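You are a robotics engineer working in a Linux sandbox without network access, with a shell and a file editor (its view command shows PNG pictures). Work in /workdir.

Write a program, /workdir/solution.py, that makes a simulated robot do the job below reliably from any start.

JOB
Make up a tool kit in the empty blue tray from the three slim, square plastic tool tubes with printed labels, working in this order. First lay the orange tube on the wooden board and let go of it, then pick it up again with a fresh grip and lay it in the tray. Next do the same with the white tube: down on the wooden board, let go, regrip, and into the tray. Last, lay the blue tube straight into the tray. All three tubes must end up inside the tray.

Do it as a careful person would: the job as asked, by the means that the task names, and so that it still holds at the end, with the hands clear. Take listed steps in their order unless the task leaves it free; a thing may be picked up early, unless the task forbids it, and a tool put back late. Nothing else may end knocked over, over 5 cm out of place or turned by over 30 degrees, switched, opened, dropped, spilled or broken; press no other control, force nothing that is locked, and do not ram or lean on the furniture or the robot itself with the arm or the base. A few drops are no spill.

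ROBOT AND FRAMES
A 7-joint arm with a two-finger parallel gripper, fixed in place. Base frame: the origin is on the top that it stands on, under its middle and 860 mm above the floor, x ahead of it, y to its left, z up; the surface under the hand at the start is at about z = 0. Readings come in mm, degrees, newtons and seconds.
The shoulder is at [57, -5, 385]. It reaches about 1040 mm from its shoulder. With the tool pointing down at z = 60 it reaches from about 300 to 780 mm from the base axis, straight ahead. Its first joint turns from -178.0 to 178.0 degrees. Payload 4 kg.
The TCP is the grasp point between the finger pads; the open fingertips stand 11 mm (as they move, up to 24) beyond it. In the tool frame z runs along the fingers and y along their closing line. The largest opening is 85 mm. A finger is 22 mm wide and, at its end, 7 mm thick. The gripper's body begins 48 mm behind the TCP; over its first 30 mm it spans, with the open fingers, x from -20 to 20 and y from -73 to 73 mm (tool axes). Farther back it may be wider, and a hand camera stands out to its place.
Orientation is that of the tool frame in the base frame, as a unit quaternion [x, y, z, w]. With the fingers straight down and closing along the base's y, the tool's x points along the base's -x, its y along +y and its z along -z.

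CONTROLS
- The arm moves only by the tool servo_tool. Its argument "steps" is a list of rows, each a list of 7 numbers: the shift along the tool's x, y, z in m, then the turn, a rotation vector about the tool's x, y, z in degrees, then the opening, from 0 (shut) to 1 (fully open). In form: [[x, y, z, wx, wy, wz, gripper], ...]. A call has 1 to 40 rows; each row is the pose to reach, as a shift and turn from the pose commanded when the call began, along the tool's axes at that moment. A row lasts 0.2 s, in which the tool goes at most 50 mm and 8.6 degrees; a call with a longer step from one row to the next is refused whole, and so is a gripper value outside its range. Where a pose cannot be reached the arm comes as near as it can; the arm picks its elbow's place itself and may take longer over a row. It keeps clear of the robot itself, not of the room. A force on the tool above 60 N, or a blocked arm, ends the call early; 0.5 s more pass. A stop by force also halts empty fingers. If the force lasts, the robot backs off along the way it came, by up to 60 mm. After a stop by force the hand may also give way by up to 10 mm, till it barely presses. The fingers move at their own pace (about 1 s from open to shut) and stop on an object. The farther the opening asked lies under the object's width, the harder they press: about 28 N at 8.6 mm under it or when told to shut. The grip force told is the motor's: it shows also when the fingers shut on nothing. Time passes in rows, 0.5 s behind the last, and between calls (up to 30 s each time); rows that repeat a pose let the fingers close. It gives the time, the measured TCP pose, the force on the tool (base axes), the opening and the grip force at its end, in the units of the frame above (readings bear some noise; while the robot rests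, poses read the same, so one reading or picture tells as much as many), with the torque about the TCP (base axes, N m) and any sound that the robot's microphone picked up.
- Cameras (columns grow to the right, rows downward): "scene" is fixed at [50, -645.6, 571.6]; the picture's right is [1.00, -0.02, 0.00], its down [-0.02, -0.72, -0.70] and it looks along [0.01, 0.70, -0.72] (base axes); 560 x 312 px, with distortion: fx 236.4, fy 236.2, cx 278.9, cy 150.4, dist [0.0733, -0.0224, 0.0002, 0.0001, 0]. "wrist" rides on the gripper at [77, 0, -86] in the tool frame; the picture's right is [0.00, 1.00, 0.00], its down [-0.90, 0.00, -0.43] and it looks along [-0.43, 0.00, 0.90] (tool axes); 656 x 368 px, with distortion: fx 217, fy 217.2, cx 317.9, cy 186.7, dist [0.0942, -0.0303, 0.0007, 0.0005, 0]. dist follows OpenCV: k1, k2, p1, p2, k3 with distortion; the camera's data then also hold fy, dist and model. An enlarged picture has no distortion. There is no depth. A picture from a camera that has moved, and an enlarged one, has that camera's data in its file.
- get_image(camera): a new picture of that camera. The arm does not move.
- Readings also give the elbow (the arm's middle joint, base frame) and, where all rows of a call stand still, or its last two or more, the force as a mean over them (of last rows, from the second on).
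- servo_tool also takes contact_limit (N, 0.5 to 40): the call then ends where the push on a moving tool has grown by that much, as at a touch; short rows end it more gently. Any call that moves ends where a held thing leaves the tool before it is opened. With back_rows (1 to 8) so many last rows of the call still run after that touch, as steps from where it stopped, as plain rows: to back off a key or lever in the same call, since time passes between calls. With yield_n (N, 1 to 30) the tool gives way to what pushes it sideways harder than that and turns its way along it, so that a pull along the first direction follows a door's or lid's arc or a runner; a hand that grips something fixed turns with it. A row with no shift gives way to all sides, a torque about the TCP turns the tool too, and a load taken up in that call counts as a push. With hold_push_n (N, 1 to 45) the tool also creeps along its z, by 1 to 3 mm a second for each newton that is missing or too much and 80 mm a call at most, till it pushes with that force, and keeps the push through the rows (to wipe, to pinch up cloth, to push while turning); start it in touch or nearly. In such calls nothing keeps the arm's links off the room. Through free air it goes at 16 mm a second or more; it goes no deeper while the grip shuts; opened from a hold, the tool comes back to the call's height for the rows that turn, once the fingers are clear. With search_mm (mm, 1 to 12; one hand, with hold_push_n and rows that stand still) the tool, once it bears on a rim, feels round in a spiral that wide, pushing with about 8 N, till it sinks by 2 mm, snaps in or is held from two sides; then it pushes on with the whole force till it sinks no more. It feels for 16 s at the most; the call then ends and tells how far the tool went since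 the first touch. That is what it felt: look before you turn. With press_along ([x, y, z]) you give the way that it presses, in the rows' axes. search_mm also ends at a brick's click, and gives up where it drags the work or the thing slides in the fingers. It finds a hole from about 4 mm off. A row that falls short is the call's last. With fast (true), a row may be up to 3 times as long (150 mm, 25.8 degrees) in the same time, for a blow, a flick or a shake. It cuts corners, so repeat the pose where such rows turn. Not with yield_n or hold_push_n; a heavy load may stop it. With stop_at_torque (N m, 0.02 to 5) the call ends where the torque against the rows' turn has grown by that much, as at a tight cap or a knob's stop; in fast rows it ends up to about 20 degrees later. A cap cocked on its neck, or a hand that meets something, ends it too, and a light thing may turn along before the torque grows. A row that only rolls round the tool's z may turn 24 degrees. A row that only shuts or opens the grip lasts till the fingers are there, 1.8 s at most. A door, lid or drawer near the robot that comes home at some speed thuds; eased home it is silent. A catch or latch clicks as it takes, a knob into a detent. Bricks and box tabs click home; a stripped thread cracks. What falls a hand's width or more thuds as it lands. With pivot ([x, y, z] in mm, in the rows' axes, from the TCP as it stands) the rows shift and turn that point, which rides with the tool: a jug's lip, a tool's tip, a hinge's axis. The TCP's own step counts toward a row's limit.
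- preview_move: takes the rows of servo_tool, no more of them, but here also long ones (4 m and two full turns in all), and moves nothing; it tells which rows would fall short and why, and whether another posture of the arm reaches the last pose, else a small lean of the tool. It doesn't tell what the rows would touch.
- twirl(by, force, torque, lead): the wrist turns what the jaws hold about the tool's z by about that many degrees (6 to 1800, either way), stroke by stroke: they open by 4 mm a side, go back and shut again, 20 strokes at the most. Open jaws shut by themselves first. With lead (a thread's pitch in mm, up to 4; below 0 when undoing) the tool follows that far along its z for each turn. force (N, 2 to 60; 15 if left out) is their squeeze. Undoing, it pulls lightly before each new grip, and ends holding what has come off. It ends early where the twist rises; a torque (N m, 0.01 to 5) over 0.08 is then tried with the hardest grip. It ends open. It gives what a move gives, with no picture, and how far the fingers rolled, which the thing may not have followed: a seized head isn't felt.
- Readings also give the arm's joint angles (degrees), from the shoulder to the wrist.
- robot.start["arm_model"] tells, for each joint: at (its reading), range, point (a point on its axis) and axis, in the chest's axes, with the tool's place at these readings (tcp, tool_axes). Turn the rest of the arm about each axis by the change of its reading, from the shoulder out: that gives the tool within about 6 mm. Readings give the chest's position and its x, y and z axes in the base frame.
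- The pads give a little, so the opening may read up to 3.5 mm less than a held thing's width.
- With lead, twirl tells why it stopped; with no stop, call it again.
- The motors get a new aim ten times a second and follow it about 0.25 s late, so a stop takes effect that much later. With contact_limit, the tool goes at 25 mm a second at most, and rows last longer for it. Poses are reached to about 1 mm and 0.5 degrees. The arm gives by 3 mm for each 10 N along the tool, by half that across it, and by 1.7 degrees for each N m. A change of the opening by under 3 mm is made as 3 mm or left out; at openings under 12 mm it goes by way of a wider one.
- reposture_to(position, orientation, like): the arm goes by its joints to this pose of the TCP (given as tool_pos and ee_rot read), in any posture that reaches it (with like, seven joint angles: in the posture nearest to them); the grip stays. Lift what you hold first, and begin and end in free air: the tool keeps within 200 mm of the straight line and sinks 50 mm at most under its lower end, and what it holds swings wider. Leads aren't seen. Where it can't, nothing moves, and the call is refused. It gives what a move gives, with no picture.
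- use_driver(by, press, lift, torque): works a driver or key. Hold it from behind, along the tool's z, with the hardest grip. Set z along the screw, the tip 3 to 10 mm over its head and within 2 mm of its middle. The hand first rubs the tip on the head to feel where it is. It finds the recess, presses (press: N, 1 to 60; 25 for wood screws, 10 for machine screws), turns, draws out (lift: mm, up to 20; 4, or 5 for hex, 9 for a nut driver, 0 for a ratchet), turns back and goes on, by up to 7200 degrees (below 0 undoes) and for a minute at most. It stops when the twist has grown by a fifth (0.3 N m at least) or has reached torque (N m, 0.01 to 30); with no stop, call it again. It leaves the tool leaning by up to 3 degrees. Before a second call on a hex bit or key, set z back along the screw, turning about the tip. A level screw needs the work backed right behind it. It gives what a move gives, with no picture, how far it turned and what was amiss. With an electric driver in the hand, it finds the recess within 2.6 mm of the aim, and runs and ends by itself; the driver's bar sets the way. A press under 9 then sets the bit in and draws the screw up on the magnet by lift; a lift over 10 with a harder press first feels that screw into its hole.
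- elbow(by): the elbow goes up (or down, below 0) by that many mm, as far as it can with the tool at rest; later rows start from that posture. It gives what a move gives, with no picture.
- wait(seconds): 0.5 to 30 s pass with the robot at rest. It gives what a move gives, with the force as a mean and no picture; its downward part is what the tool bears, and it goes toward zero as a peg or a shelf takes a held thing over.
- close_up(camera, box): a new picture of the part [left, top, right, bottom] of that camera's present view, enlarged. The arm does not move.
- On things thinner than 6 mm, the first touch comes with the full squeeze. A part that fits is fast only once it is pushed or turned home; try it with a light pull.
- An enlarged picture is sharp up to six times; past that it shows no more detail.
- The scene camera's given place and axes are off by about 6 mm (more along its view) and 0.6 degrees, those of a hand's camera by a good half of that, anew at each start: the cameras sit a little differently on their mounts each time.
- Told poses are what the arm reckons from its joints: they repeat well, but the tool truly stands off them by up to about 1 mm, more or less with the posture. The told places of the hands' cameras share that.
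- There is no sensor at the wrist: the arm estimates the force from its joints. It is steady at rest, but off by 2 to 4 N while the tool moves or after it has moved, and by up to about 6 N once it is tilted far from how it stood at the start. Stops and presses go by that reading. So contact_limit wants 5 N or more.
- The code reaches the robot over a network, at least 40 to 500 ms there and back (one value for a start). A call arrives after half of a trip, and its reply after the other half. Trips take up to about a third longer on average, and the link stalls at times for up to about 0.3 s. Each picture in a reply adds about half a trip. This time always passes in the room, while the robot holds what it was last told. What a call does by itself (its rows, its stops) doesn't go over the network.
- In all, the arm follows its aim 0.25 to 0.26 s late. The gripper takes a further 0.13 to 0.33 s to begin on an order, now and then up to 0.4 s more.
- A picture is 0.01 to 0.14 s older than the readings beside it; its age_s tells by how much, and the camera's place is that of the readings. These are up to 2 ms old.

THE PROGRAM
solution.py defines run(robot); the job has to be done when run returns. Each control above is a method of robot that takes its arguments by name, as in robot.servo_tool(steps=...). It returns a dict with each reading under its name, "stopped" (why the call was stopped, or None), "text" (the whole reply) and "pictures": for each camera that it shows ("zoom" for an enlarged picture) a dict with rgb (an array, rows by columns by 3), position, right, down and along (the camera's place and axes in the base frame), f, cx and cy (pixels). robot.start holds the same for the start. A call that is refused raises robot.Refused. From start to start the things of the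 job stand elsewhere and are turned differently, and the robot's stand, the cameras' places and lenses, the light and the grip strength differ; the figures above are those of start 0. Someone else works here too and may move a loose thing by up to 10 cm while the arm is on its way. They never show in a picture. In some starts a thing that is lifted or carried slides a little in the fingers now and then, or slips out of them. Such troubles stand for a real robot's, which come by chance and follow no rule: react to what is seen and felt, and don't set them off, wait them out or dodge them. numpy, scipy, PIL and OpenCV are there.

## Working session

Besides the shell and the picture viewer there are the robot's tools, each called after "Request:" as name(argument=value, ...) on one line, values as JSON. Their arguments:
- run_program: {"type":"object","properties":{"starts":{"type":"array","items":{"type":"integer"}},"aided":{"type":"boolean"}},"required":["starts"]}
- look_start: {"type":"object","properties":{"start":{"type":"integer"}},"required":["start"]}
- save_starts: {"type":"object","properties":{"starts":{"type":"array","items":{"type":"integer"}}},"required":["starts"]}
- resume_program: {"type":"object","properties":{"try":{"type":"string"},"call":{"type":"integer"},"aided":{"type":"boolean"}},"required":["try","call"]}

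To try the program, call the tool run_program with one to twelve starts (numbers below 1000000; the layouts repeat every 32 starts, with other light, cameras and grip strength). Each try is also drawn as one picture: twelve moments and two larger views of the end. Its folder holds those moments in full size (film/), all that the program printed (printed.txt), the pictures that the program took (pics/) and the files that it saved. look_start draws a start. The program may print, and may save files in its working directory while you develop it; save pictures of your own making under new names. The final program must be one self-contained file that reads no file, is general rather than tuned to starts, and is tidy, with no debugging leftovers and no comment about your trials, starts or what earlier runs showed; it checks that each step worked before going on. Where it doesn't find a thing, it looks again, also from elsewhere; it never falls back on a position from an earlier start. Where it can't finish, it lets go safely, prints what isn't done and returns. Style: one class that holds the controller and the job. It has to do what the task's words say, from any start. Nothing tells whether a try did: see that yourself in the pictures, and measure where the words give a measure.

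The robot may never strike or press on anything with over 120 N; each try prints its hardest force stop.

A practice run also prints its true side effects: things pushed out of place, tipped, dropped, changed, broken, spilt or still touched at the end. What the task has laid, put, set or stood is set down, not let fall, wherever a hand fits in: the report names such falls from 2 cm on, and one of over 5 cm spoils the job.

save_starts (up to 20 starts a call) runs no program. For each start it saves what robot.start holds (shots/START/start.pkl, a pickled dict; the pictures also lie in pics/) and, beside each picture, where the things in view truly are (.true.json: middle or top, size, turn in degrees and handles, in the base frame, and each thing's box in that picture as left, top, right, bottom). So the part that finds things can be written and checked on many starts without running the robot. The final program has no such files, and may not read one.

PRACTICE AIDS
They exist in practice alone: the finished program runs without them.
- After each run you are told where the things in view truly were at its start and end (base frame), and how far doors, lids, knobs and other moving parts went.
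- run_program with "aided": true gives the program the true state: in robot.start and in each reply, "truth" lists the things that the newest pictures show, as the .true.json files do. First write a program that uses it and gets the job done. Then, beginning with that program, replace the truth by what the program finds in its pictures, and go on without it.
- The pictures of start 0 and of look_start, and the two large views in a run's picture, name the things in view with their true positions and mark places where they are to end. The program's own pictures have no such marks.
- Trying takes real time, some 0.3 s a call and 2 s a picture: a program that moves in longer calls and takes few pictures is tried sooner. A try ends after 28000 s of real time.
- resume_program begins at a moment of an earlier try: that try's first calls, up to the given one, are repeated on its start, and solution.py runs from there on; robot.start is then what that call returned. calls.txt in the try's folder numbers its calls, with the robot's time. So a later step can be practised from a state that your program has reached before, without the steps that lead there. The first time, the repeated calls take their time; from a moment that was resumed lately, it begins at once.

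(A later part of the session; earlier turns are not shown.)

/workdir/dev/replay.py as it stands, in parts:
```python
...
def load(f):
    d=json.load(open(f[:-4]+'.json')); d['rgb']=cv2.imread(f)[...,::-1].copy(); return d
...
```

Request:
run_program(starts=[152,153,154,155,156,157,158,159,160,161,162,163])

```text
start 152: the program ran to its end; ended at 231 s after 124 calls; force stops 0; side effects: none; picture: runs/026_start152/film.png
truly, at the start (base frame, mm): tool tube middle [403.0, 208.0, 9.0], turned -133.0 degrees; wooden board top [400.0, -5.0, 30.0], turned 0.0 degrees; blue parts tray top [605.0, 339.0, 4.0], turned -13.0 degrees; tool tube middle [387.0, -296.0, 9.0], turned 39.0 degrees; tool tube middle [645.0, -252.0, 9.0], turned 4.0 degrees; lid middle [320.0, 400.0, 284.0], turned 50.0 degrees; lid middle [230.0, 380.0, 284.0], turned 0.0 degrees; steel flange middle [300.0, 25.0, 46.0], turned 0.0 degrees; anodised end cover middle [510.0, -5.0, 41.0], turned 12.0 degrees; wooden board middle [400.0, -5.0, 15.0], turned 3.0 degrees; water bottle middle [320.0, 400.0, 144.0], turned 50.0 degrees; water bottle middle [230.0, 380.0, 144.0], turned 0.0 degrees; lid middle [325.0, 495.0, 284.0], turned 150.0 degrees; lid middle [230.0, 475.0, 284.0], turned 100.0 degrees; parts tray middle [605.0, 339.0, 18.0], turned -13.0 degrees; water bottle middle [325.0, 495.0, 144.0], turned 150.0 degrees
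truly, at the end (base frame, mm): tool tube middle [622.0, 308.0, 13.0], turned -103.0 degrees; wooden board top [400.0, -5.0, 30.0], turned 0.0 degrees; blue parts tray top [605.0, 339.0, 4.0], turned -13.0 degrees; tool tube middle [571.0, 306.0, 13.0], turned 92.0 degrees; tool tube middle [597.0, 388.0, 13.0], turned 92.0 degrees; parts tray middle [605.0, 339.0, 18.0], turned -13.0 degrees; lid middle [320.0, 400.0, 284.0], turned 50.0 degrees; water bottle middle [320.0, 400.0, 144.0], turned 50.0 degrees; lid middle [325.0, 495.0, 284.0], turned 150.0 degrees; water bottle middle [325.0, 495.0, 144.0], turned 150.0 degrees; anodised end cover middle [510.0, -5.0, 41.0], turned 12.0 degrees; lid middle [230.0, 380.0, 284.0], turned 0.0 degrees; water bottle middle [230.0, 380.0, 144.0], turned 0.0 degrees; water bottle middle [230.0, 475.0, 144.0], turned 100.0 degrees; wooden board middle [400.0, -5.0, 15.0], turned 3.0 degrees; steel flange middle [300.0, 25.0, 46.0], turned 0.0 degrees
truly, parts that move: spray bottle trigger turns from 0 (shut) to 20 (open) degrees: -0 at the start, -0 to -0 on the way, -0 at the end; workbench end cabinet top drawer slides from 0 (shut) to 410 (open) mm: 0 at the start, 0 to 0 on the way, 0 at the end; workbench end cabinet second drawer slides from 0 (shut) to 410 (open) mm: 0 at the start, 0 to 0 on the way, 0 at the end; workbench end cabinet third drawer slides from 0 (shut) to 410 (open) mm: 0 at the start, 0 to 0 on the way, 0 at the end
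The fingers have missed the white tube.
The orange, the white and the blue tube lie in the tray.

start 153: the program ran to its end; ended at 273 s after 159 calls; force stops 0; side effects: none; picture: runs/026_start153/film.png
truly, at the start (base frame, mm): tool tube middle [477.0, 334.0, 9.0], turned -100.0 degrees; wooden board top [368.0, 50.0, 30.0], turned 0.0 degrees; blue parts tray top [586.0, 343.0, 4.0], turned -177.0 degrees; tool tube middle [375.0, -254.0, 9.0], turned 21.0 degrees; tool tube middle [495.0, -145.0, 9.0], turned -167.0 degrees; anodised end cover middle [478.0, 50.0, 41.0], turned 12.0 degrees; wooden board middle [368.0, 50.0, 15.0], turned 3.0 degrees; steel flange middle [268.0, 80.0, 46.0], turned 0.0 degrees
truly, at the end (base frame, mm): tool tube middle [559.0, 372.0, 13.0], turned -87.0 degrees; wooden board top [368.0, 50.0, 30.0], turned 0.0 degrees; blue parts tray top [586.0, 342.0, 4.0], turned -177.0 degrees; tool tube middle [605.0, 300.0, 13.0], turned 108.0 degrees; tool tube middle [606.0, 391.0, 13.0], turned -73.0 degrees; parts tray middle [586.0, 342.0, 18.0], turned -177.0 degrees; lid middle [320.0, 400.0, 284.0], turned 50.0 degrees; water bottle middle [320.0, 400.0, 144.0], turned 50.0 degrees; lid middle [325.0, 495.0, 284.0], turned 150.0 degrees; anodised end cover middle [478.0, 50.0, 41.0], turned 12.0 degrees; water bottle middle [325.0, 495.0, 144.0], turned 150.0 degrees; lid middle [230.0, 380.0, 284.0], turned 0.0 degrees; water bottle middle [230.0, 380.0, 144.0], turned 0.0 degrees; wooden board middle [368.0, 50.0, 15.0], turned 3.0 degrees; water bottle middle [230.0, 475.0, 144.0], turned 100.0 degrees; steel flange middle [268.0, 80.0, 46.0], turned 0.0 degrees
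truly, parts that move: spray bottle trigger turns from 0 (shut) to 20 (open) degrees: -0 at the start, -0 to -0 on the way, -0 at the end; workbench end cabinet top drawer slides from 0 (shut) to 410 (open) mm: 0 at the start, 0 to 0 on the way, 0 at the end; workbench end cabinet second drawer slides from 0 (shut) to 410 (open) mm: 0 at the start, 0 to 0 on the way, 0 at the end; workbench end cabinet third drawer slides from 0 (shut) to 410 (open) mm: 0 at the start, 0 to 0 on the way, 0 at the end
The fingers have missed the white tube.
The white tube has slipped out of the fingers.
The white tube has slipped out of the fingers.
The orange, the white and the blue tube lie in the tray.

start 154: the program ran to its end; ended at 227 s after 125 calls; force stops 0; side effects: none; picture: runs/026_start154/film.png
truly, at the start (base frame, mm): tool tube middle [370.0, 282.0, 9.0], turned -143.0 degrees; wooden board top [349.0, 50.0, 30.0], turned 0.0 degrees; blue parts tray top [632.0, 402.0, 4.0], turned 3.0 degrees; tool tube middle [355.0, -212.0, 9.0], turned 107.0 degrees; tool tube middle [650.0, -91.0, 9.0], turned -88.0 degrees; lid middle [230.0, 475.0, 284.0], turned 100.0 degrees; lid middle [325.0, 495.0, 284.0], turned 150.0 degrees; lid middle [320.0, 400.0, 284.0], turned 50.0 degrees; lid middle [230.0, 380.0, 284.0], turned 0.0 degrees; water bottle middle [230.0, 475.0, 144.0], turned 100.0 degrees; water bottle middle [325.0, 495.0, 144.0], turned 150.0 degrees; water bottle middle [320.0, 400.0, 144.0], turned 50.0 degrees; water bottle middle [230.0, 380.0, 144.0], turned 0.0 degrees; aluminium block middle [70.0, 350.0, 20.0], turned 95.0 degrees; water bottle middle [-30.0, 450.0, 144.0], turned -160.0 degrees; parts tray middle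 [632.0, 402.0, 18.0], turned 3.0 degrees
truly, at the end (base frame, mm): tool tube middle [658.0, 379.0, 13.0], turned -87.0 degrees; wooden board top [349.0, 50.0, 30.0], turned 0.0 degrees; blue parts tray top [632.0, 402.0, 4.0], turned 3.0 degrees; tool tube middle [609.0, 356.0, 13.0], turned -71.0 degrees; tool tube middle [611.0, 445.0, 13.0], turned 109.0 degrees; parts tray middle [632.0, 402.0, 18.0], turned 3.0 degrees; lid middle [320.0, 400.0, 284.0], turned 50.0 degrees; lid middle [325.0, 495.0, 284.0], turned 150.0 degrees; water bottle middle [320.0, 400.0, 144.0], turned 50.0 degrees; water bottle middle [325.0, 495.0, 144.0], turned 150.0 degrees; lid middle [230.0, 475.0, 284.0], turned 100.0 degrees; lid middle [230.0, 380.0, 284.0], turned 0.0 degrees; water bottle middle [230.0, 475.0, 144.0], turned 100.0 degrees; water bottle middle [230.0, 380.0, 144.0], turned 0.0 degrees; anodised end cover middle [459.0, 50.0, 41.0], turned 12.0 degrees
truly, parts that move: spray bottle trigger turns from 0 (shut) to 20 (open) degrees: -0 at the start, -0 to -0 on the way, -0 at the end; workbench end cabinet top drawer slides from 0 (shut) to 410 (open) mm: 0 at the start, 0 to 0 on the way, 0 at the end; workbench end cabinet second drawer slides from 0 (shut) to 410 (open) mm: 0 at the start, 0 to 0 on the way, 0 at the end; workbench end cabinet third drawer slides from 0 (shut) to 410 (open) mm: 0 at the start, 0 to 0 on the way, 0 at the end
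The blue tube has slipped out of the fingers.
The orange, the white and the blue tube lie in the tray.

start 155: the program ran to its end; ended at 249 s after 121 calls; force stops 0; side effects: none; picture: runs/026_start155/film.png
truly, at the start (base frame, mm): tool tube middle [405.0, 279.0, 9.0], turned -107.0 degrees; wooden board top [350.0, -59.0, 30.0], turned 0.0 degrees; blue parts tray top [583.0, 322.0, 4.0], turned 172.0 degrees; tool tube middle [374.0, -308.0, 9.0], turned -148.0 degrees; tool tube middle [571.0, -298.0, 9.0], turned -108.0 degrees; lid middle [270.0, 400.0, 284.0], turned 50.0 degrees; lid middle [275.0, 495.0, 284.0], turned 150.0 degrees; water bottle middle [270.0, 400.0, 144.0], turned 50.0 degrees; water bottle middle [275.0, 495.0, 144.0], turned 150.0 degrees; water bottle middle [180.0, 380.0, 144.0], turned 0.0 degrees; water bottle middle [180.0, 475.0, 144.0], turned 100.0 degrees; parts tray middle [583.0, 322.0, 18.0], turned 172.0 degrees
truly, at the end (base frame, mm): tool tube middle [612.0, 365.0, 13.0], turned -97.0 degrees; wooden board top [350.0, -59.0, 30.0], turned 0.0 degrees; blue parts tray top [583.0, 322.0, 4.0], turned 172.0 degrees; tool tube middle [564.0, 371.0, 13.0], turned -112.0 degrees; tool tube middle [558.0, 283.0, 13.0], turned -113.0 degrees; parts tray middle [583.0, 322.0, 18.0], turned 172.0 degrees; lid middle [270.0, 400.0, 284.0], turned 50.0 degrees; water bottle middle [270.0, 400.0, 144.0], turned 50.0 degrees; water bottle middle [275.0, 495.0, 144.0], turned 150.0 degrees; water bottle middle [180.0, 380.0, 144.0], turned 0.0 degrees; anodised end cover middle [460.0, -59.0, 41.0], turned 12.0 degrees; water bottle middle [180.0, 475.0, 144.0], turned 100.0 degrees
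truly, parts that move: spray bottle trigger turns from 0 (shut) to 20 (open) degrees: -0 at the start, -0 to -0 on the way, -0 at the end; workbench end cabinet top drawer slides from 0 (shut) to 410 (open) mm: 0 at the start, 0 to 0 on the way, 0 at the end; workbench end cabinet second drawer slides from 0 (shut) to 410 (open) mm: 0 at the start, 0 to 0 on the way, 0 at the end; workbench end cabinet third drawer slides from 0 (shut) to 410 (open) mm: 0 at the start, 0 to 0 on the way, 0 at the end
The orange, the white and the blue tube lie in the tray.

start 156: the program ran to its end; ended at 243 s after 124 calls; force stops 0; side effects: none; picture: runs/026_start156/film.png
truly, at the start (base frame, mm): tool tube middle [403.0, 264.0, 9.0], turned 41.0 degrees; wooden board top [348.0, 50.0, 30.0], turned 0.0 degrees; blue parts tray top [616.0, 405.0, 4.0], turned 118.0 degrees; tool tube middle [384.0, -266.0, 9.0], turned -55.0 degrees; tool tube middle [503.0, -163.0, 9.0], turned -137.0 degrees; anodised end cover middle [458.0, 50.0, 41.0], turned 12.0 degrees; wooden board middle [348.0, 50.0, 15.0], turned 3.0 degrees; steel flange middle [248.0, 80.0, 46.0], turned 0.0 degrees
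truly, at the end (base frame, mm): tool tube middle [578.0, 411.0, 13.0], turned 28.0 degrees; wooden board top [348.0, 50.0, 30.0], turned 0.0 degrees; blue parts tray top [617.0, 405.0, 4.0], turned 118.0 degrees; tool tube middle [590.0, 361.0, 13.0], turned 14.0 degrees; tool tube middle [667.0, 421.0, 13.0], turned -152.0 degrees; parts tray middle [617.0, 405.0, 18.0], turned 118.0 degrees; lid middle [320.0, 400.0, 284.0], turned 50.0 degrees; water bottle middle [320.0, 400.0, 144.0], turned 50.0 degrees; lid middle [325.0, 495.0, 284.0], turned 150.0 degrees; water bottle middle [325.0, 495.0, 144.0], turned 150.0 degrees; lid middle [230.0, 380.0, 284.0], turned 0.0 degrees; water bottle middle [230.0, 380.0, 144.0], turned 0.0 degrees; lid middle [230.0, 475.0, 284.0], turned 100.0 degrees; water bottle middle [230.0, 475.0, 144.0], turned 100.0 degrees; anodised end cover middle [458.0, 50.0, 41.0], turned 12.0 degrees
truly, parts that move: spray bottle trigger turns from 0 (shut) to 20 (open) degrees: -0 at the start, -0 to -0 on the way, -0 at the end
The orange, the white and the blue tube lie in the tray.

start 157: the program ran to its end; ended at 226 s after 119 calls; force stops 0; side effects: none; picture: runs/026_start157/film.png
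truly, at the start (base frame, mm): tool tube middle [472.0, 361.0, 9.0], turned -158.0 degrees; wooden board top [427.0, 50.0, 30.0], turned 0.0 degrees; blue parts tray top [657.0, 370.0, 4.0], turned 0.0 degrees; tool tube middle [351.0, -150.0, 9.0], turned 21.0 degrees; tool tube middle [577.0, -174.0, 9.0], turned -30.0 degrees; steel flange middle [327.0, 80.0, 46.0], turned 0.0 degrees; wooden board middle [427.0, 50.0, 15.0], turned 3.0 degrees; anodised end cover middle [537.0, 50.0, 41.0], turned 12.0 degrees; lid middle [320.0, 400.0, 284.0], turned 50.0 degrees; water bottle middle [320.0, 400.0, 144.0], turned 50.0 degrees; lid middle [230.0, 380.0, 284.0], turned 0.0 degrees; water bottle middle [230.0, 380.0, 144.0], turned 0.0 degrees; lid middle [325.0, 495.0, 284.0], turned 150.0 degrees; parts tray middle [657.0, 370.0, 18.0], turned 0.0 degrees; water bottle middle [325.0, 495.0, 144.0], turned 150.0 degrees; lid middle [230.0, 475.0, 284.0], turned 100.0 degrees
truly, at the end (base frame, mm): tool tube middle [632.0, 418.0, 13.0], turned -105.0 degrees; wooden board top [427.0, 50.0, 30.0], turned 0.0 degrees; blue parts tray top [657.0, 370.0, 4.0], turned 0.0 degrees; tool tube middle [681.0, 405.0, 13.0], turned 90.0 degrees; tool tube middle [639.0, 319.0, 13.0], turned 73.0 degrees; parts tray middle [657.0, 370.0, 18.0], turned 0.0 degrees; lid middle [320.0, 400.0, 284.0], turned 50.0 degrees; water bottle middle [320.0, 400.0, 144.0], turned 50.0 degrees; anodised end cover middle [537.0, 50.0, 41.0], turned 12.0 degrees; lid middle [325.0, 495.0, 284.0], turned 150.0 degrees; water bottle middle [325.0, 495.0, 144.0], turned 150.0 degrees; wooden board middle [427.0, 50.0, 15.0], turned 3.0 degrees; lid middle [230.0, 380.0, 284.0],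 turned 0.0 degrees; water bottle middle [230.0, 380.0, 144.0], turned 0.0 degrees; lid middle [230.0, 475.0, 284.0], turned 100.0 degrees
truly, parts that move: spray bottle trigger turns from 0 (shut) to 20 (open) degrees: -0 at the start, -0 to -0 on the way, -0 at the end; workbench end cabinet top drawer slides from 0 (shut) to 410 (open) mm: 0 at the start, 0 to 0 on the way, 0 at the end; workbench end cabinet second drawer slides from 0 (shut) to 410 (open) mm: 0 at the start, 0 to 0 on the way, 0 at the end; workbench end cabinet third drawer slides from 0 (shut) to 410 (open) mm: 0 at the start, 0 to 0 on the way, 0 at the end
The orange, the white and the blue tube lie in the tray.

start 158: the program ran to its end; ended at 251 s after 133 calls; force stops 0; side effects: none; picture: runs/026_start158/film.png
truly, at the start (base frame, mm): tool tube middle [452.0, 203.0, 9.0], turned 113.0 degrees; wooden board top [400.0, -20.0, 30.0], turned 0.0 degrees; blue parts tray top [615.0, 306.0, 4.0], turned -9.0 degrees; tool tube middle [414.0, -320.0, 9.0], turned -162.0 degrees; tool tube middle [620.0, -288.0, 9.0], turned 121.0 degrees; anodised end cover middle [510.0, -20.0, 41.0], turned 12.0 degrees; wooden board middle [400.0, -20.0, 15.0], turned 3.0 degrees
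truly, at the end (base frame, mm): tool tube middle [634.0, 277.0, 13.0], turned 80.0 degrees; wooden board top [400.0, -20.0, 30.0], turned 0.0 degrees; blue parts tray top [615.0, 306.0, 4.0], turned -9.0 degrees; tool tube middle [585.0, 277.0, 13.0], turned -85.0 degrees; tool tube middle [604.0, 368.0, 13.0], turned -84.0 degrees; parts tray middle [615.0, 306.0, 18.0], turned -9.0 degrees; lid middle [320.0, 400.0, 284.0], turned 50.0 degrees; water bottle middle [320.0, 400.0, 144.0], turned 50.0 degrees; lid middle [325.0, 495.0, 284.0], turned 150.0 degrees; water bottle middle [325.0, 495.0, 144.0], turned 150.0 degrees; anodised end cover middle [510.0, -20.0, 41.0], turned 12.0 degrees; lid middle [230.0, 380.0, 284.0], turned 0.0 degrees; water bottle middle [230.0, 380.0, 144.0], turned 0.0 degrees; lid middle [230.0, 475.0, 284.0], turned 100.0 degrees; wooden board middle [400.0, -20.0, 15.0], turned 3.0 degrees; water bottle middle [230.0, 475.0, 144.0], turned 100.0 degrees
truly, parts that move: spray bottle trigger turns from 0 (shut) to 20 (open) degrees: -0 at the start, -0 to -0 on the way, -0 at the end
The fingers are held up above the blue tube.
The orange, the white and the blue tube lie in the tray.

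start 159: the program ran to its end; ended at 210 s after 113 calls; force stops 0; side effects: none; picture: runs/026_start159/film.png
truly, at the start (base frame, mm): tool tube middle [497.0, 332.0, 9.0], turned -86.0 degrees; wooden board top [400.0, 96.0, 30.0], turned 0.0 degrees; blue parts tray top [630.0, 416.0, 4.0], turned 0.0 degrees; tool tube middle [417.0, -248.0, 9.0], turned -7.0 degrees; tool tube middle [570.0, -127.0, 9.0], turned -66.0 degrees; lid middle [320.0, 400.0, 284.0], turned 50.0 degrees; lid middle [325.0, 495.0, 284.0], turned 150.0 degrees; water bottle middle [320.0, 400.0, 144.0], turned 50.0 degrees; water bottle middle [325.0, 495.0, 144.0], turned 150.0 degrees; lid middle [230.0, 380.0, 284.0], turned 0.0 degrees; lid middle [230.0, 475.0, 284.0], turned 100.0 degrees; water bottle middle [230.0, 380.0, 144.0], turned 0.0 degrees; water bottle middle [230.0, 475.0, 144.0], turned 100.0 degrees; parts tray middle [630.0, 416.0, 18.0], turned 0.0 degrees; steel flange middle [300.0, 126.0, 46.0], turned 0.0 degrees; wooden board middle [400.0, 96.0, 15.0], turned 3.0 degrees
truly, at the end (base frame, mm): tool tube middle [654.0, 368.0, 13.0], turned -90.0 degrees; wooden board top [400.0, 96.0, 30.0], turned 0.0 degrees; blue parts tray top [630.0, 416.0, 4.0], turned 0.0 degrees; tool tube middle [606.0, 372.0, 13.0], turned 106.0 degrees; tool tube middle [613.0, 462.0, 13.0], turned -75.0 degrees; parts tray middle [630.0, 416.0, 18.0], turned 0.0 degrees; lid middle [325.0, 495.0, 284.0], turned 150.0 degrees; lid middle [320.0, 400.0, 284.0], turned 50.0 degrees; water bottle middle [325.0, 495.0, 144.0], turned 150.0 degrees; water bottle middle [320.0, 400.0, 144.0], turned 50.0 degrees; lid middle [230.0, 380.0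, 284.0], turned 0.0 degrees; water bottle middle [230.0, 475.0, 144.0], turned 100.0 degrees; water bottle middle [230.0, 380.0, 144.0], turned 0.0 degrees; anodised end cover middle [510.0, 96.0, 41.0], turned 12.0 degrees; wooden board middle [400.0, 96.0, 15.0], turned 3.0 degrees
truly, parts that move: spray bottle trigger turns from 0 (shut) to 20 (open) degrees: -0 at the start, -0 to -0 on the way, -0 at the end; workbench end cabinet top drawer slides from 0 (shut) to 410 (open) mm: 0 at the start, 0 to 0 on the way, 0 at the end; workbench end cabinet second drawer slides from 0 (shut) to 410 (open) mm: 0 at the start, 0 to 0 on the way, 0 at the end; workbench end cabinet third drawer slides from 0 (shut) to 410 (open) mm: 0 at the start, 0 to 0 on the way, 0 at the end
The orange, the white and the blue tube lie in the tray.

start 160: the program ran to its end; ended at 244 s after 130 calls; force stops 0; side effects: none; picture: runs/026_start160/film.png
truly, at the start (base frame, mm): tool tube middle [376.0, 267.0, 9.0], turned -179.0 degrees; wooden board top [350.0, 50.0, 30.0], turned 0.0 degrees; blue parts tray top [601.0, 473.0, 4.0], turned -89.0 degrees; tool tube middle [324.0, -279.0, 9.0], turned -105.0 degrees; tool tube middle [569.0, -251.0, 9.0], turned -173.0 degrees; anodised end cover middle [460.0, 50.0, 41.0], turned 12.0 degrees; wooden board middle [350.0, 50.0, 15.0], turned 3.0 degrees; steel flange middle [250.0, 80.0, 46.0], turned 0.0 degrees; workbench end cabinet top drawer middle [430.0, -91.0, -162.0], slid to 0.0 (shut 0.0, open 410.0)
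truly, at the end (base frame, mm): tool tube middle [593.0, 472.0, 13.0], turned 136.0 degrees; wooden board top [350.0, 50.0, 30.0], turned 0.0 degrees; blue parts tray top [601.0, 473.0, 4.0], turned -89.0 degrees; tool tube middle [656.0, 480.0, 13.0], turned -43.0 degrees; tool tube middle [547.0, 455.0, 13.0], turned -29.0 degrees; parts tray middle [601.0, 473.0, 18.0], turned -89.0 degrees; lid middle [325.0, 495.0, 284.0], turned 150.0 degrees; lid middle [320.0, 400.0, 284.0], turned 50.0 degrees; water bottle middle [325.0, 495.0, 144.0], turned 150.0 degrees; water bottle middle [320.0, 400.0, 144.0], turned 50.0 degrees; water bottle middle [230.0, 475.0, 144.0], turned 100.0 degrees; water bottle middle [230.0, 380.0, 144.0], turned 0.0 degrees
truly, parts that move: workbench end cabinet top drawer slides from 0 (shut) to 410 (open) mm: 0 at the start, 0 to 0 on the way, 0 at the end; spray bottle trigger turns from 0 (shut) to 20 (open) degrees: -0 at the start, -0 to -0 on the way, -0 at the end; workbench end cabinet second drawer slides from 0 (shut) to 410 (open) mm: 0 at the start, 0 to 0 on the way, 0 at the end; workbench end cabinet third drawer slides from 0 (shut) to 410 (open) mm: 0 at the start, 0 to 0 on the way, 0 at the end
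The orange tube has slipped out of the fingers.
The orange, the white and the blue tube lie in the tray.

start 161: the program ran to its end; ended at 212 s after 118 calls; force stops 0; side effects: none; picture: runs/026_start161/film.png
truly, at the start (base frame, mm): tool tube middle [441.0, 325.0, 9.0], turned -84.0 degrees; wooden board top [369.0, 50.0, 30.0], turned 0.0 degrees; blue parts tray top [616.0, 419.0, 4.0], turned -83.0 degrees; tool tube middle [397.0, -331.0, 9.0], turned 166.0 degrees; tool tube middle [590.0, -157.0, 9.0], turned -176.0 degrees; lid middle [320.0, 400.0, 284.0], turned 50.0 degrees; water bottle middle [320.0, 400.0, 144.0], turned 50.0 degrees; water bottle middle [325.0, 495.0, 144.0], turned 150.0 degrees; lid middle [230.0, 380.0, 284.0], turned 0.0 degrees; water bottle middle [230.0, 380.0, 144.0], turned 0.0 degrees; lid middle [230.0, 475.0, 284.0], turned 100.0 degrees; water bottle middle [230.0, 475.0, 144.0], turned 100.0 degrees; parts tray middle [616.0, 419.0, 18.0], turned -83.0 degrees; steel flange middle [269.0, 80.0, 46.0], turned 0.0 degrees; anodised end cover middle [479.0, 50.0, 41.0], turned 12.0 degrees; wooden board middle [369.0, 50.0, 15.0], turned 3.0 degrees
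truly, at the end (base frame, mm): tool tube middle [637.0, 446.0, 13.0], turned -173.0 degrees; wooden board top [369.0, 50.0, 30.0], turned 0.0 degrees; blue parts tray top [616.0, 419.0, 4.0], turned -83.0 degrees; tool tube middle [576.0, 395.0, 13.0], turned -158.0 degrees; tool tube middle [664.0, 398.0, 13.0], turned -159.0 degrees; parts tray middle [616.0, 419.0, 18.0], turned -83.0 degrees; lid middle [320.0, 400.0, 284.0], turned 50.0 degrees; water bottle middle [320.0, 400.0, 144.0], turned 50.0 degrees; lid middle [325.0, 495.0, 284.0], turned 150.0 degrees; water bottle middle [325.0, 495.0, 144.0], turned 150.0 degrees; lid middle [230.0, 380.0, 284.0], turned 0.0 degrees; water bottle middle [230.0, 380.0, 144.0], turned 0.0 degrees; water bottle middle [230.0, 475.0, 144.0], turned 100.0 degrees; anodised end cover middle [479.0, 50.0, 41.0], turned 12.0 degrees
truly, parts that move: spray bottle trigger turns from 0 (shut) to 20 (open) degrees: -0 at the start, -0 to -0 on the way, -0 at the end; workbench end cabinet top drawer slides from 0 (shut) to 410 (open) mm: 0 at the start, 0 to 0 on the way, 0 at the end; workbench end cabinet second drawer slides from 0 (shut) to 410 (open) mm: 0 at the start, 0 to 0 on the way, 0 at the end; workbench end cabinet third drawer slides from 0 (shut) to 410 (open) mm: 0 at the start, 0 to 0 on the way, 0 at the end
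The orange, the white and the blue tube lie in the tray.

start 162: the program ran to its end; ended at 213 s after 112 calls; force stops 0; side effects: none; picture: runs/026_start162/film.png
truly, at the start (base frame, mm): tool tube middle [371.0, 365.0, 9.0], turned -97.0 degrees; wooden board top [350.0, -59.0, 30.0], turned 0.0 degrees; blue parts tray top [581.0, 404.0, 4.0], turned 174.0 degrees; tool tube middle [303.0, -288.0, 9.0], turned -33.0 degrees; tool tube middle [582.0, -296.0, 9.0], turned 13.0 degrees; anodised end cover middle [460.0, -59.0, 41.0], turned 12.0 degrees; wooden board middle [350.0, -59.0, 15.0], turned 3.0 degrees; steel flange middle [250.0, -29.0, 46.0], turned 0.0 degrees
truly, at the end (base frame, mm): tool tube middle [601.0, 360.0, 13.0], turned -96.0 degrees; wooden board top [350.0, -59.0, 30.0], turned 0.0 degrees; blue parts tray top [581.0, 404.0, 4.0], turned 173.0 degrees; tool tube middle [551.0, 365.0, 13.0], turned 99.0 degrees; tool tube middle [568.0, 448.0, 13.0], turned -81.0 degrees; parts tray middle [581.0, 404.0, 18.0], turned 173.0 degrees; lid middle [275.0, 495.0, 284.0], turned 150.0 degrees; lid middle [270.0, 400.0, 284.0], turned 50.0 degrees; water bottle middle [275.0, 495.0, 144.0], turned 150.0 degrees; water bottle middle [270.0, 400.0, 144.0], turned 50.0 degrees; lid middle [180.0, 475.0, 284.0], turned 100.0 degrees; lid middle [180.0, 380.0, 284.0], turned 0.0 degrees; water bottle middle [180.0, 475.0, 144.0], turned 100.0 degrees; water bottle middle [180.0, 380.0, 144.0], turned 0.0 degrees
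The orange, the white and the blue tube lie in the tray.

start 163: the program ran to its end; ended at 267 s after 132 calls; force stops 0; side effects: none; picture: runs/026_start163/film.png
truly, at the start (base frame, mm): tool tube middle [455.0, -78.0, 9.0], turned -176.0 degrees; wooden board top [250.0, -245.0, 30.0], turned -45.0 degrees; blue parts tray top [639.0, -105.0, 4.0], turned 139.0 degrees; tool tube middle [62.0, -342.0, 9.0], turned -37.0 degrees; tool tube middle [272.0, -585.0, 9.0], turned 123.0 degrees; parts tray middle [639.0, -105.0, 18.0], turned 139.0 degrees; anodised end cover middle [328.0, -322.0, 41.0], turned -33.0 degrees; lid middle [474.0, 92.0, 284.0], turned 5.0 degrees; water bottle middle [474.0, 92.0, 144.0], turned 5.0 degrees; lid middle [544.0, 156.0, 284.0], turned 105.0 degrees; wooden board middle [250.0, -245.0, 15.0], turned -42.0 degrees; water bottle middle [544.0, 156.0, 144.0], turned 105.0 degrees; lid middle [396.0, 142.0, 284.0], turned -45.0 degrees; steel flange middle [201.0, -153.0, 46.0], turned -45.0 degrees; water bottle middle [396.0, 142.0, 144.0], turned -45.0 degrees; lid middle [463.0, 209.0, 284.0], turned 55.0 degrees
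truly, at the end (base frame, mm): tool tube middle [603.0, -109.0, 13.0], turned -132.0 degrees; wooden board top [250.0, -245.0, 30.0], turned -45.0 degrees; blue parts tray top [639.0, -105.0, 4.0], turned 139.0 degrees; tool tube middle [630.0, -152.0, 13.0], turned 33.0 degrees; tool tube middle [682.0, -82.0, 13.0], turned -147.0 degrees; parts tray middle [639.0, -105.0, 18.0], turned 139.0 degrees; lid middle [474.0, 92.0, 284.0], turned 5.0 degrees; water bottle middle [474.0, 92.0, 144.0], turned 5.0 degrees; lid middle [544.0, 156.0, 284.0], turned 105.0 degrees; water bottle middle [544.0, 156.0, 144.0], turned 105.0 degrees; lid middle [396.0, 142.0, 284.0], turned -45.0 degrees; water bottle middle [396.0, 142.0, 144.0], turned -45.0 degrees; lid middle [463.0, 209.0, 284.0], turned 55.0 degrees; water bottle middle [463.0, 209.0, 144.0], turned 55.0 degrees; anodised end cover middle [328.0, -322.0, 41.0], turned -33.0 degrees; wooden board middle [250.0, -245.0, 15.0], turned -42.0 degrees
The blue tube has slipped out of the fingers.
The orange, the white and the blue tube lie in the tray.
```

```bash
cd /workdir && md5sum solution.py dev/final_v3.py runs/026_start163/solution.py && python3 - <<'E'
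import numpy as np,glob,json,cv2
D={152:((605,339,-13),[(622,308,-103),(571,306,92),(597,388,92)]),153:((586,342,-177),[(559,372,-87),(605,300,108),(606,391,-73)]),
154:((632,402,3),[(658,379,-87),(609,356,-71),(611,445,109)]),155:((583,322,172),[(612,365,-97),(564,371,-112),(558,283,-113)]),
156:((617,405,118),[(578,411,28),(590,361,14),(667,421,-152)]),157:((657,370,0),[(632,418,-105),(681,405,90),(639,319,73)]),
158:((615,306,-9),[(634,277,80),(585,277,-85),(604,368,-84)]),159:((630,416,0),[(654,368,-90),(606,372,106),(613,462,-75)]),
160:((601,473,-89),[(593,472,136),(656,480,-43),(547,455,-29)]),161:((616,419,-83),[(637,446,-173),(576,395,-158),(664,398,-159)]),
162:((581,404,173),[(601,360,-96),(551,365,99),(568,448,-81)]),163:((639,-105,139),[(603,-109,-132),(630,-152,33),(682,-82,-147)])}
R=lambda a:np.array([[np.cos(np.radians(a)),-np.sin(np.radians(a))],[np.sin(np.radians(a)),np.cos(np.radians(a))]])
rows=[]
for s,(T,ts) in D.items():
    m=[(np.array([66,126])-np.abs((np.array([[i*60,j*9] for i in(-1,1) for j in(-1,1)])@R(t[2]).T+t[:2]-np.array(T[:2]))@R(T[2]))).min() for t in ts]
    run=f'runs/026_start{s}'; tm=[float(l.split()[1]) for l in open(run+'/calls.txt') if 'get_image' in l]
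    fs=sorted(glob.glob(run+'/pics/*_wrist.png'))[1:]; P=np.array([json.load(open(f[:-4]+'.json'))['position'] for f in fs])
    ks=[k for k in range(8,len(fs)) if np.linalg.norm(P[k]-P[k-1])<35 and 9<tm[k]-tm[k-1]<25 and P[k,2]<260 and P[k-1,2]>170]
    print(s,'gap to inner wall',np.round(m),'releases at',[round(tm[k]) for k in ks])
    ims=[]
    for k in ks[:5]+[len(fs)-1]:
        im=cv2.resize(cv2.imread(fs[k])[:300,130:510],None,fx=.42,fy=.42,interpolation=cv2.INTER_AREA); cv2.putText(im,f'{s} {tm[k]:.0f}s',(3,12),0,.4,(0,255,255),1); ims.append(im)
    rows.append(np.hstack(ims+[ims[0]*0]*(6-len(ims))))
cv2.imwrite('dev/v.png',np.hstack([np.vstack(rows[:6]),np.vstack(rows[6:])]))
E
```

```text
db06214b2332e45b826d6a89f0ec552d  solution.py
db06214b2332e45b826d6a89f0ec552d  dev/final_v3.py
db06214b2332e45b826d6a89f0ec552d  runs/026_start163/solution.py
152 gap to inner wall [33. 16. 20.] releases at [72, 105, 158, 190, 226]
153 gap to inner wall [32. 23. 18.] releases at [68, 100, 202, 233, 268]
154 gap to inner wall [32. 15. 22.] releases at [68, 100, 134, 165, 222]
155 gap to inner wall [19. 17. 22.] releases at [83, 124, 162, 199, 243]
156 gap to inner wall [33. 17. 14.] releases at [76, 112, 160, 195, 238]
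157 gap to inner wall [17. 31. 15.] releases at [79, 113, 148, 184, 221]
158 gap to inner wall [33. 18.  6.] releases at [76, 110, 146, 180, 242]
159 gap to inner wall [18. 17. 20.] releases at [72, 103, 136, 166, 204]
160 gap to inner wall [16. 12. 11.] releases at [76, 130, 165, 198, 237]
161 gap to inner wall [33. 23. 16.] releases at [76, 107, 142, 172, 207]
162 gap to inner wall [25. 16. 23.] releases at [68, 101, 134, 168, 207]
163 gap to inner wall [31. 17. 20.] releases at [81, 117, 155, 193, 260]
```

View /workdir/dev/v.png

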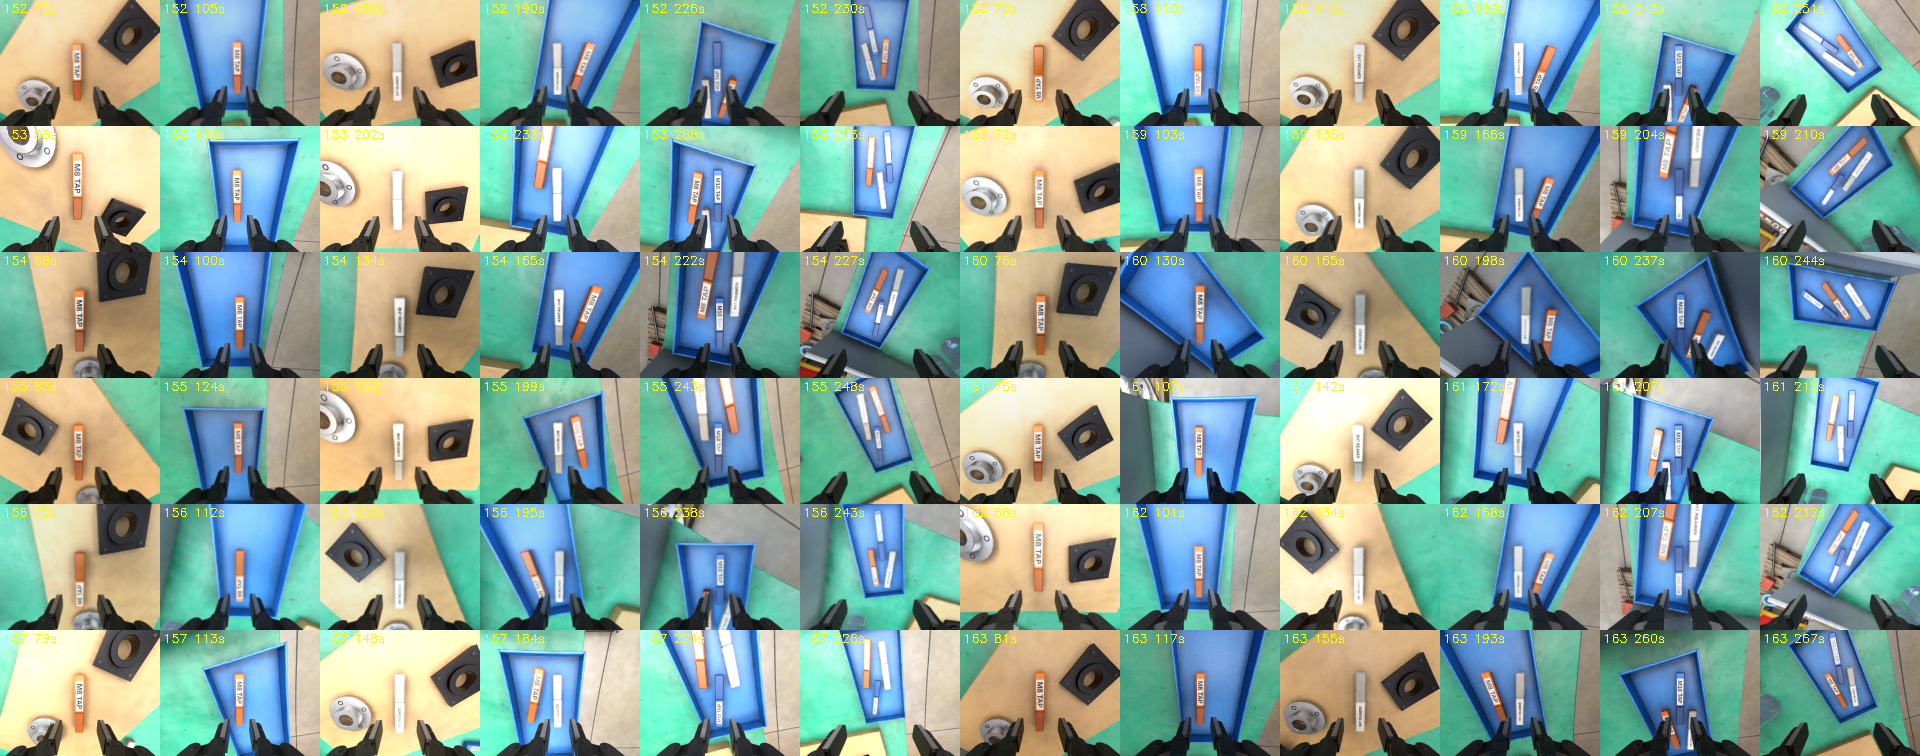

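```bash
cd /workdir && python3 - <<'E'
import numpy as np,glob,cv2
rows=[]
for s,a,b in((152,106,140),(153,101,150),(153,150,190),(154,166,205),(158,181,225),(160,76,116),(163,194,240)):
    run=f'runs/026_start{s}'; tm=[float(l.split()[1]) for l in open(run+'/calls.txt') if 'get_image' in l]
    fs=sorted(glob.glob(run+'/pics/*_wrist.png'))[1:]; ims=[]
    for t,f in zip(tm,fs):
        if a<t<=b and len(ims)<6:
            im=cv2.resize(cv2.imread(f),None,fx=.38,fy=.38,interpolation=cv2.INTER_AREA); cv2.putText(im,f'{s} {t:.0f}s',(3,12),0,.4,(0,255,255),1); ims.append(im)
    rows.append(np.hstack(ims+[ims[0]*0]*(6-len(ims))))
cv2.imwrite('dev/v.png',np.vstack(rows))
E
grep -c '^class ' solution.py; grep -n -i -E 'DEV|dbg|truth|open\(|pickle|trial|todo' solution.py; grep -n '^import\|^from\|^def ' solution.py
```

```text
1
8:import itertools
9:from types import SimpleNamespace
11:import cv2
12:import numpy as np
13:from scipy import ndimage, optimize
14:from scipy.spatial.transform import Rotation
1312:def run(robot):
```

View /workdir/dev/v.png

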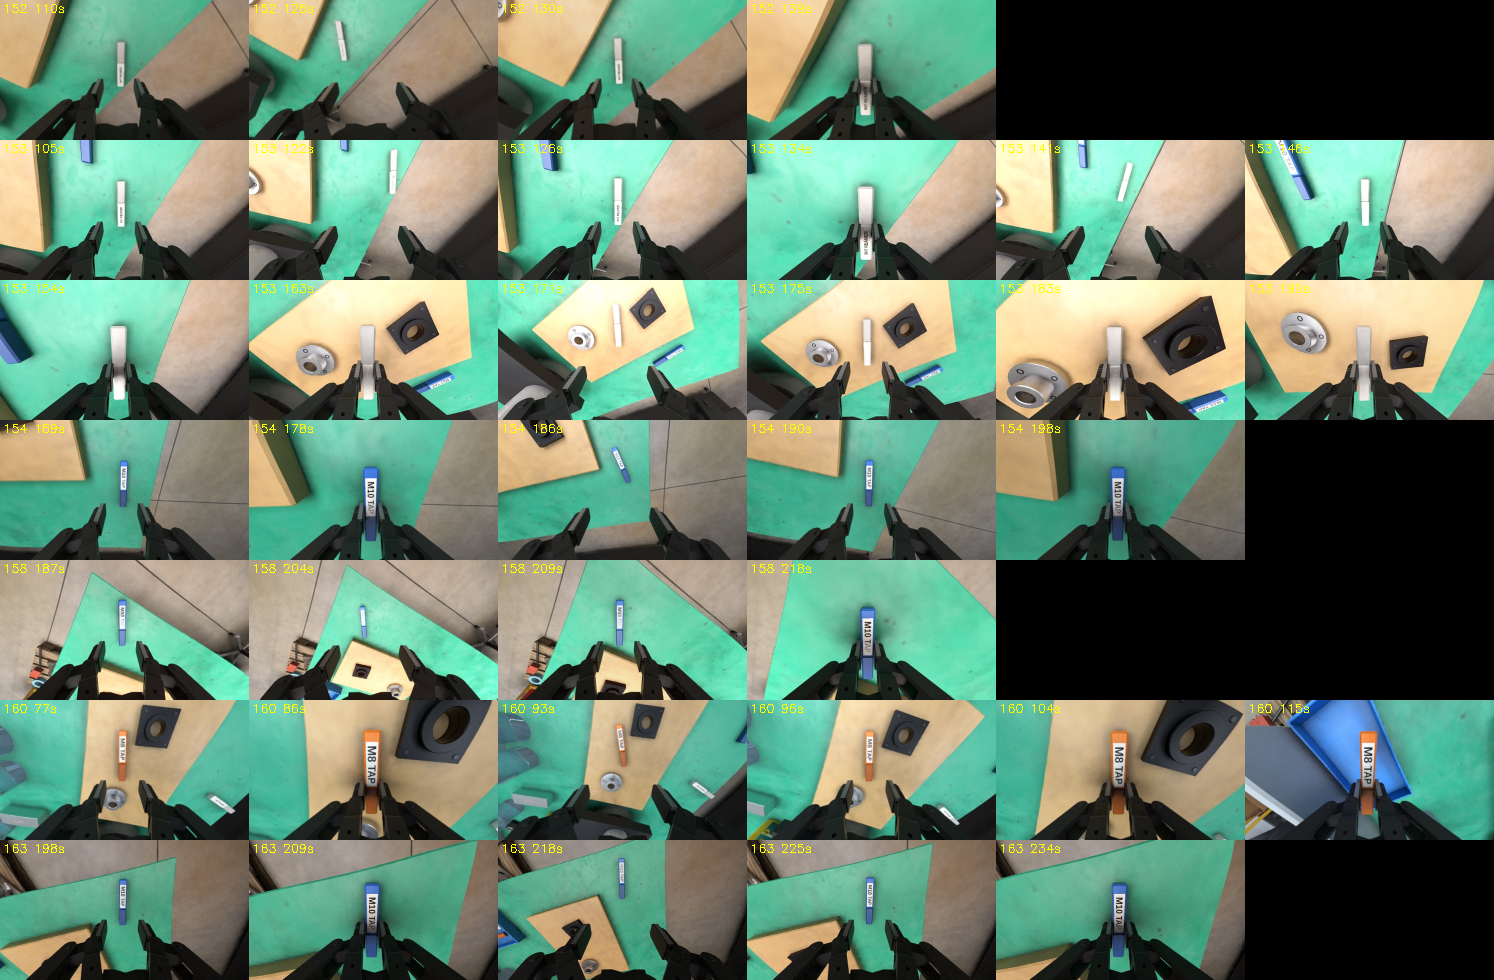

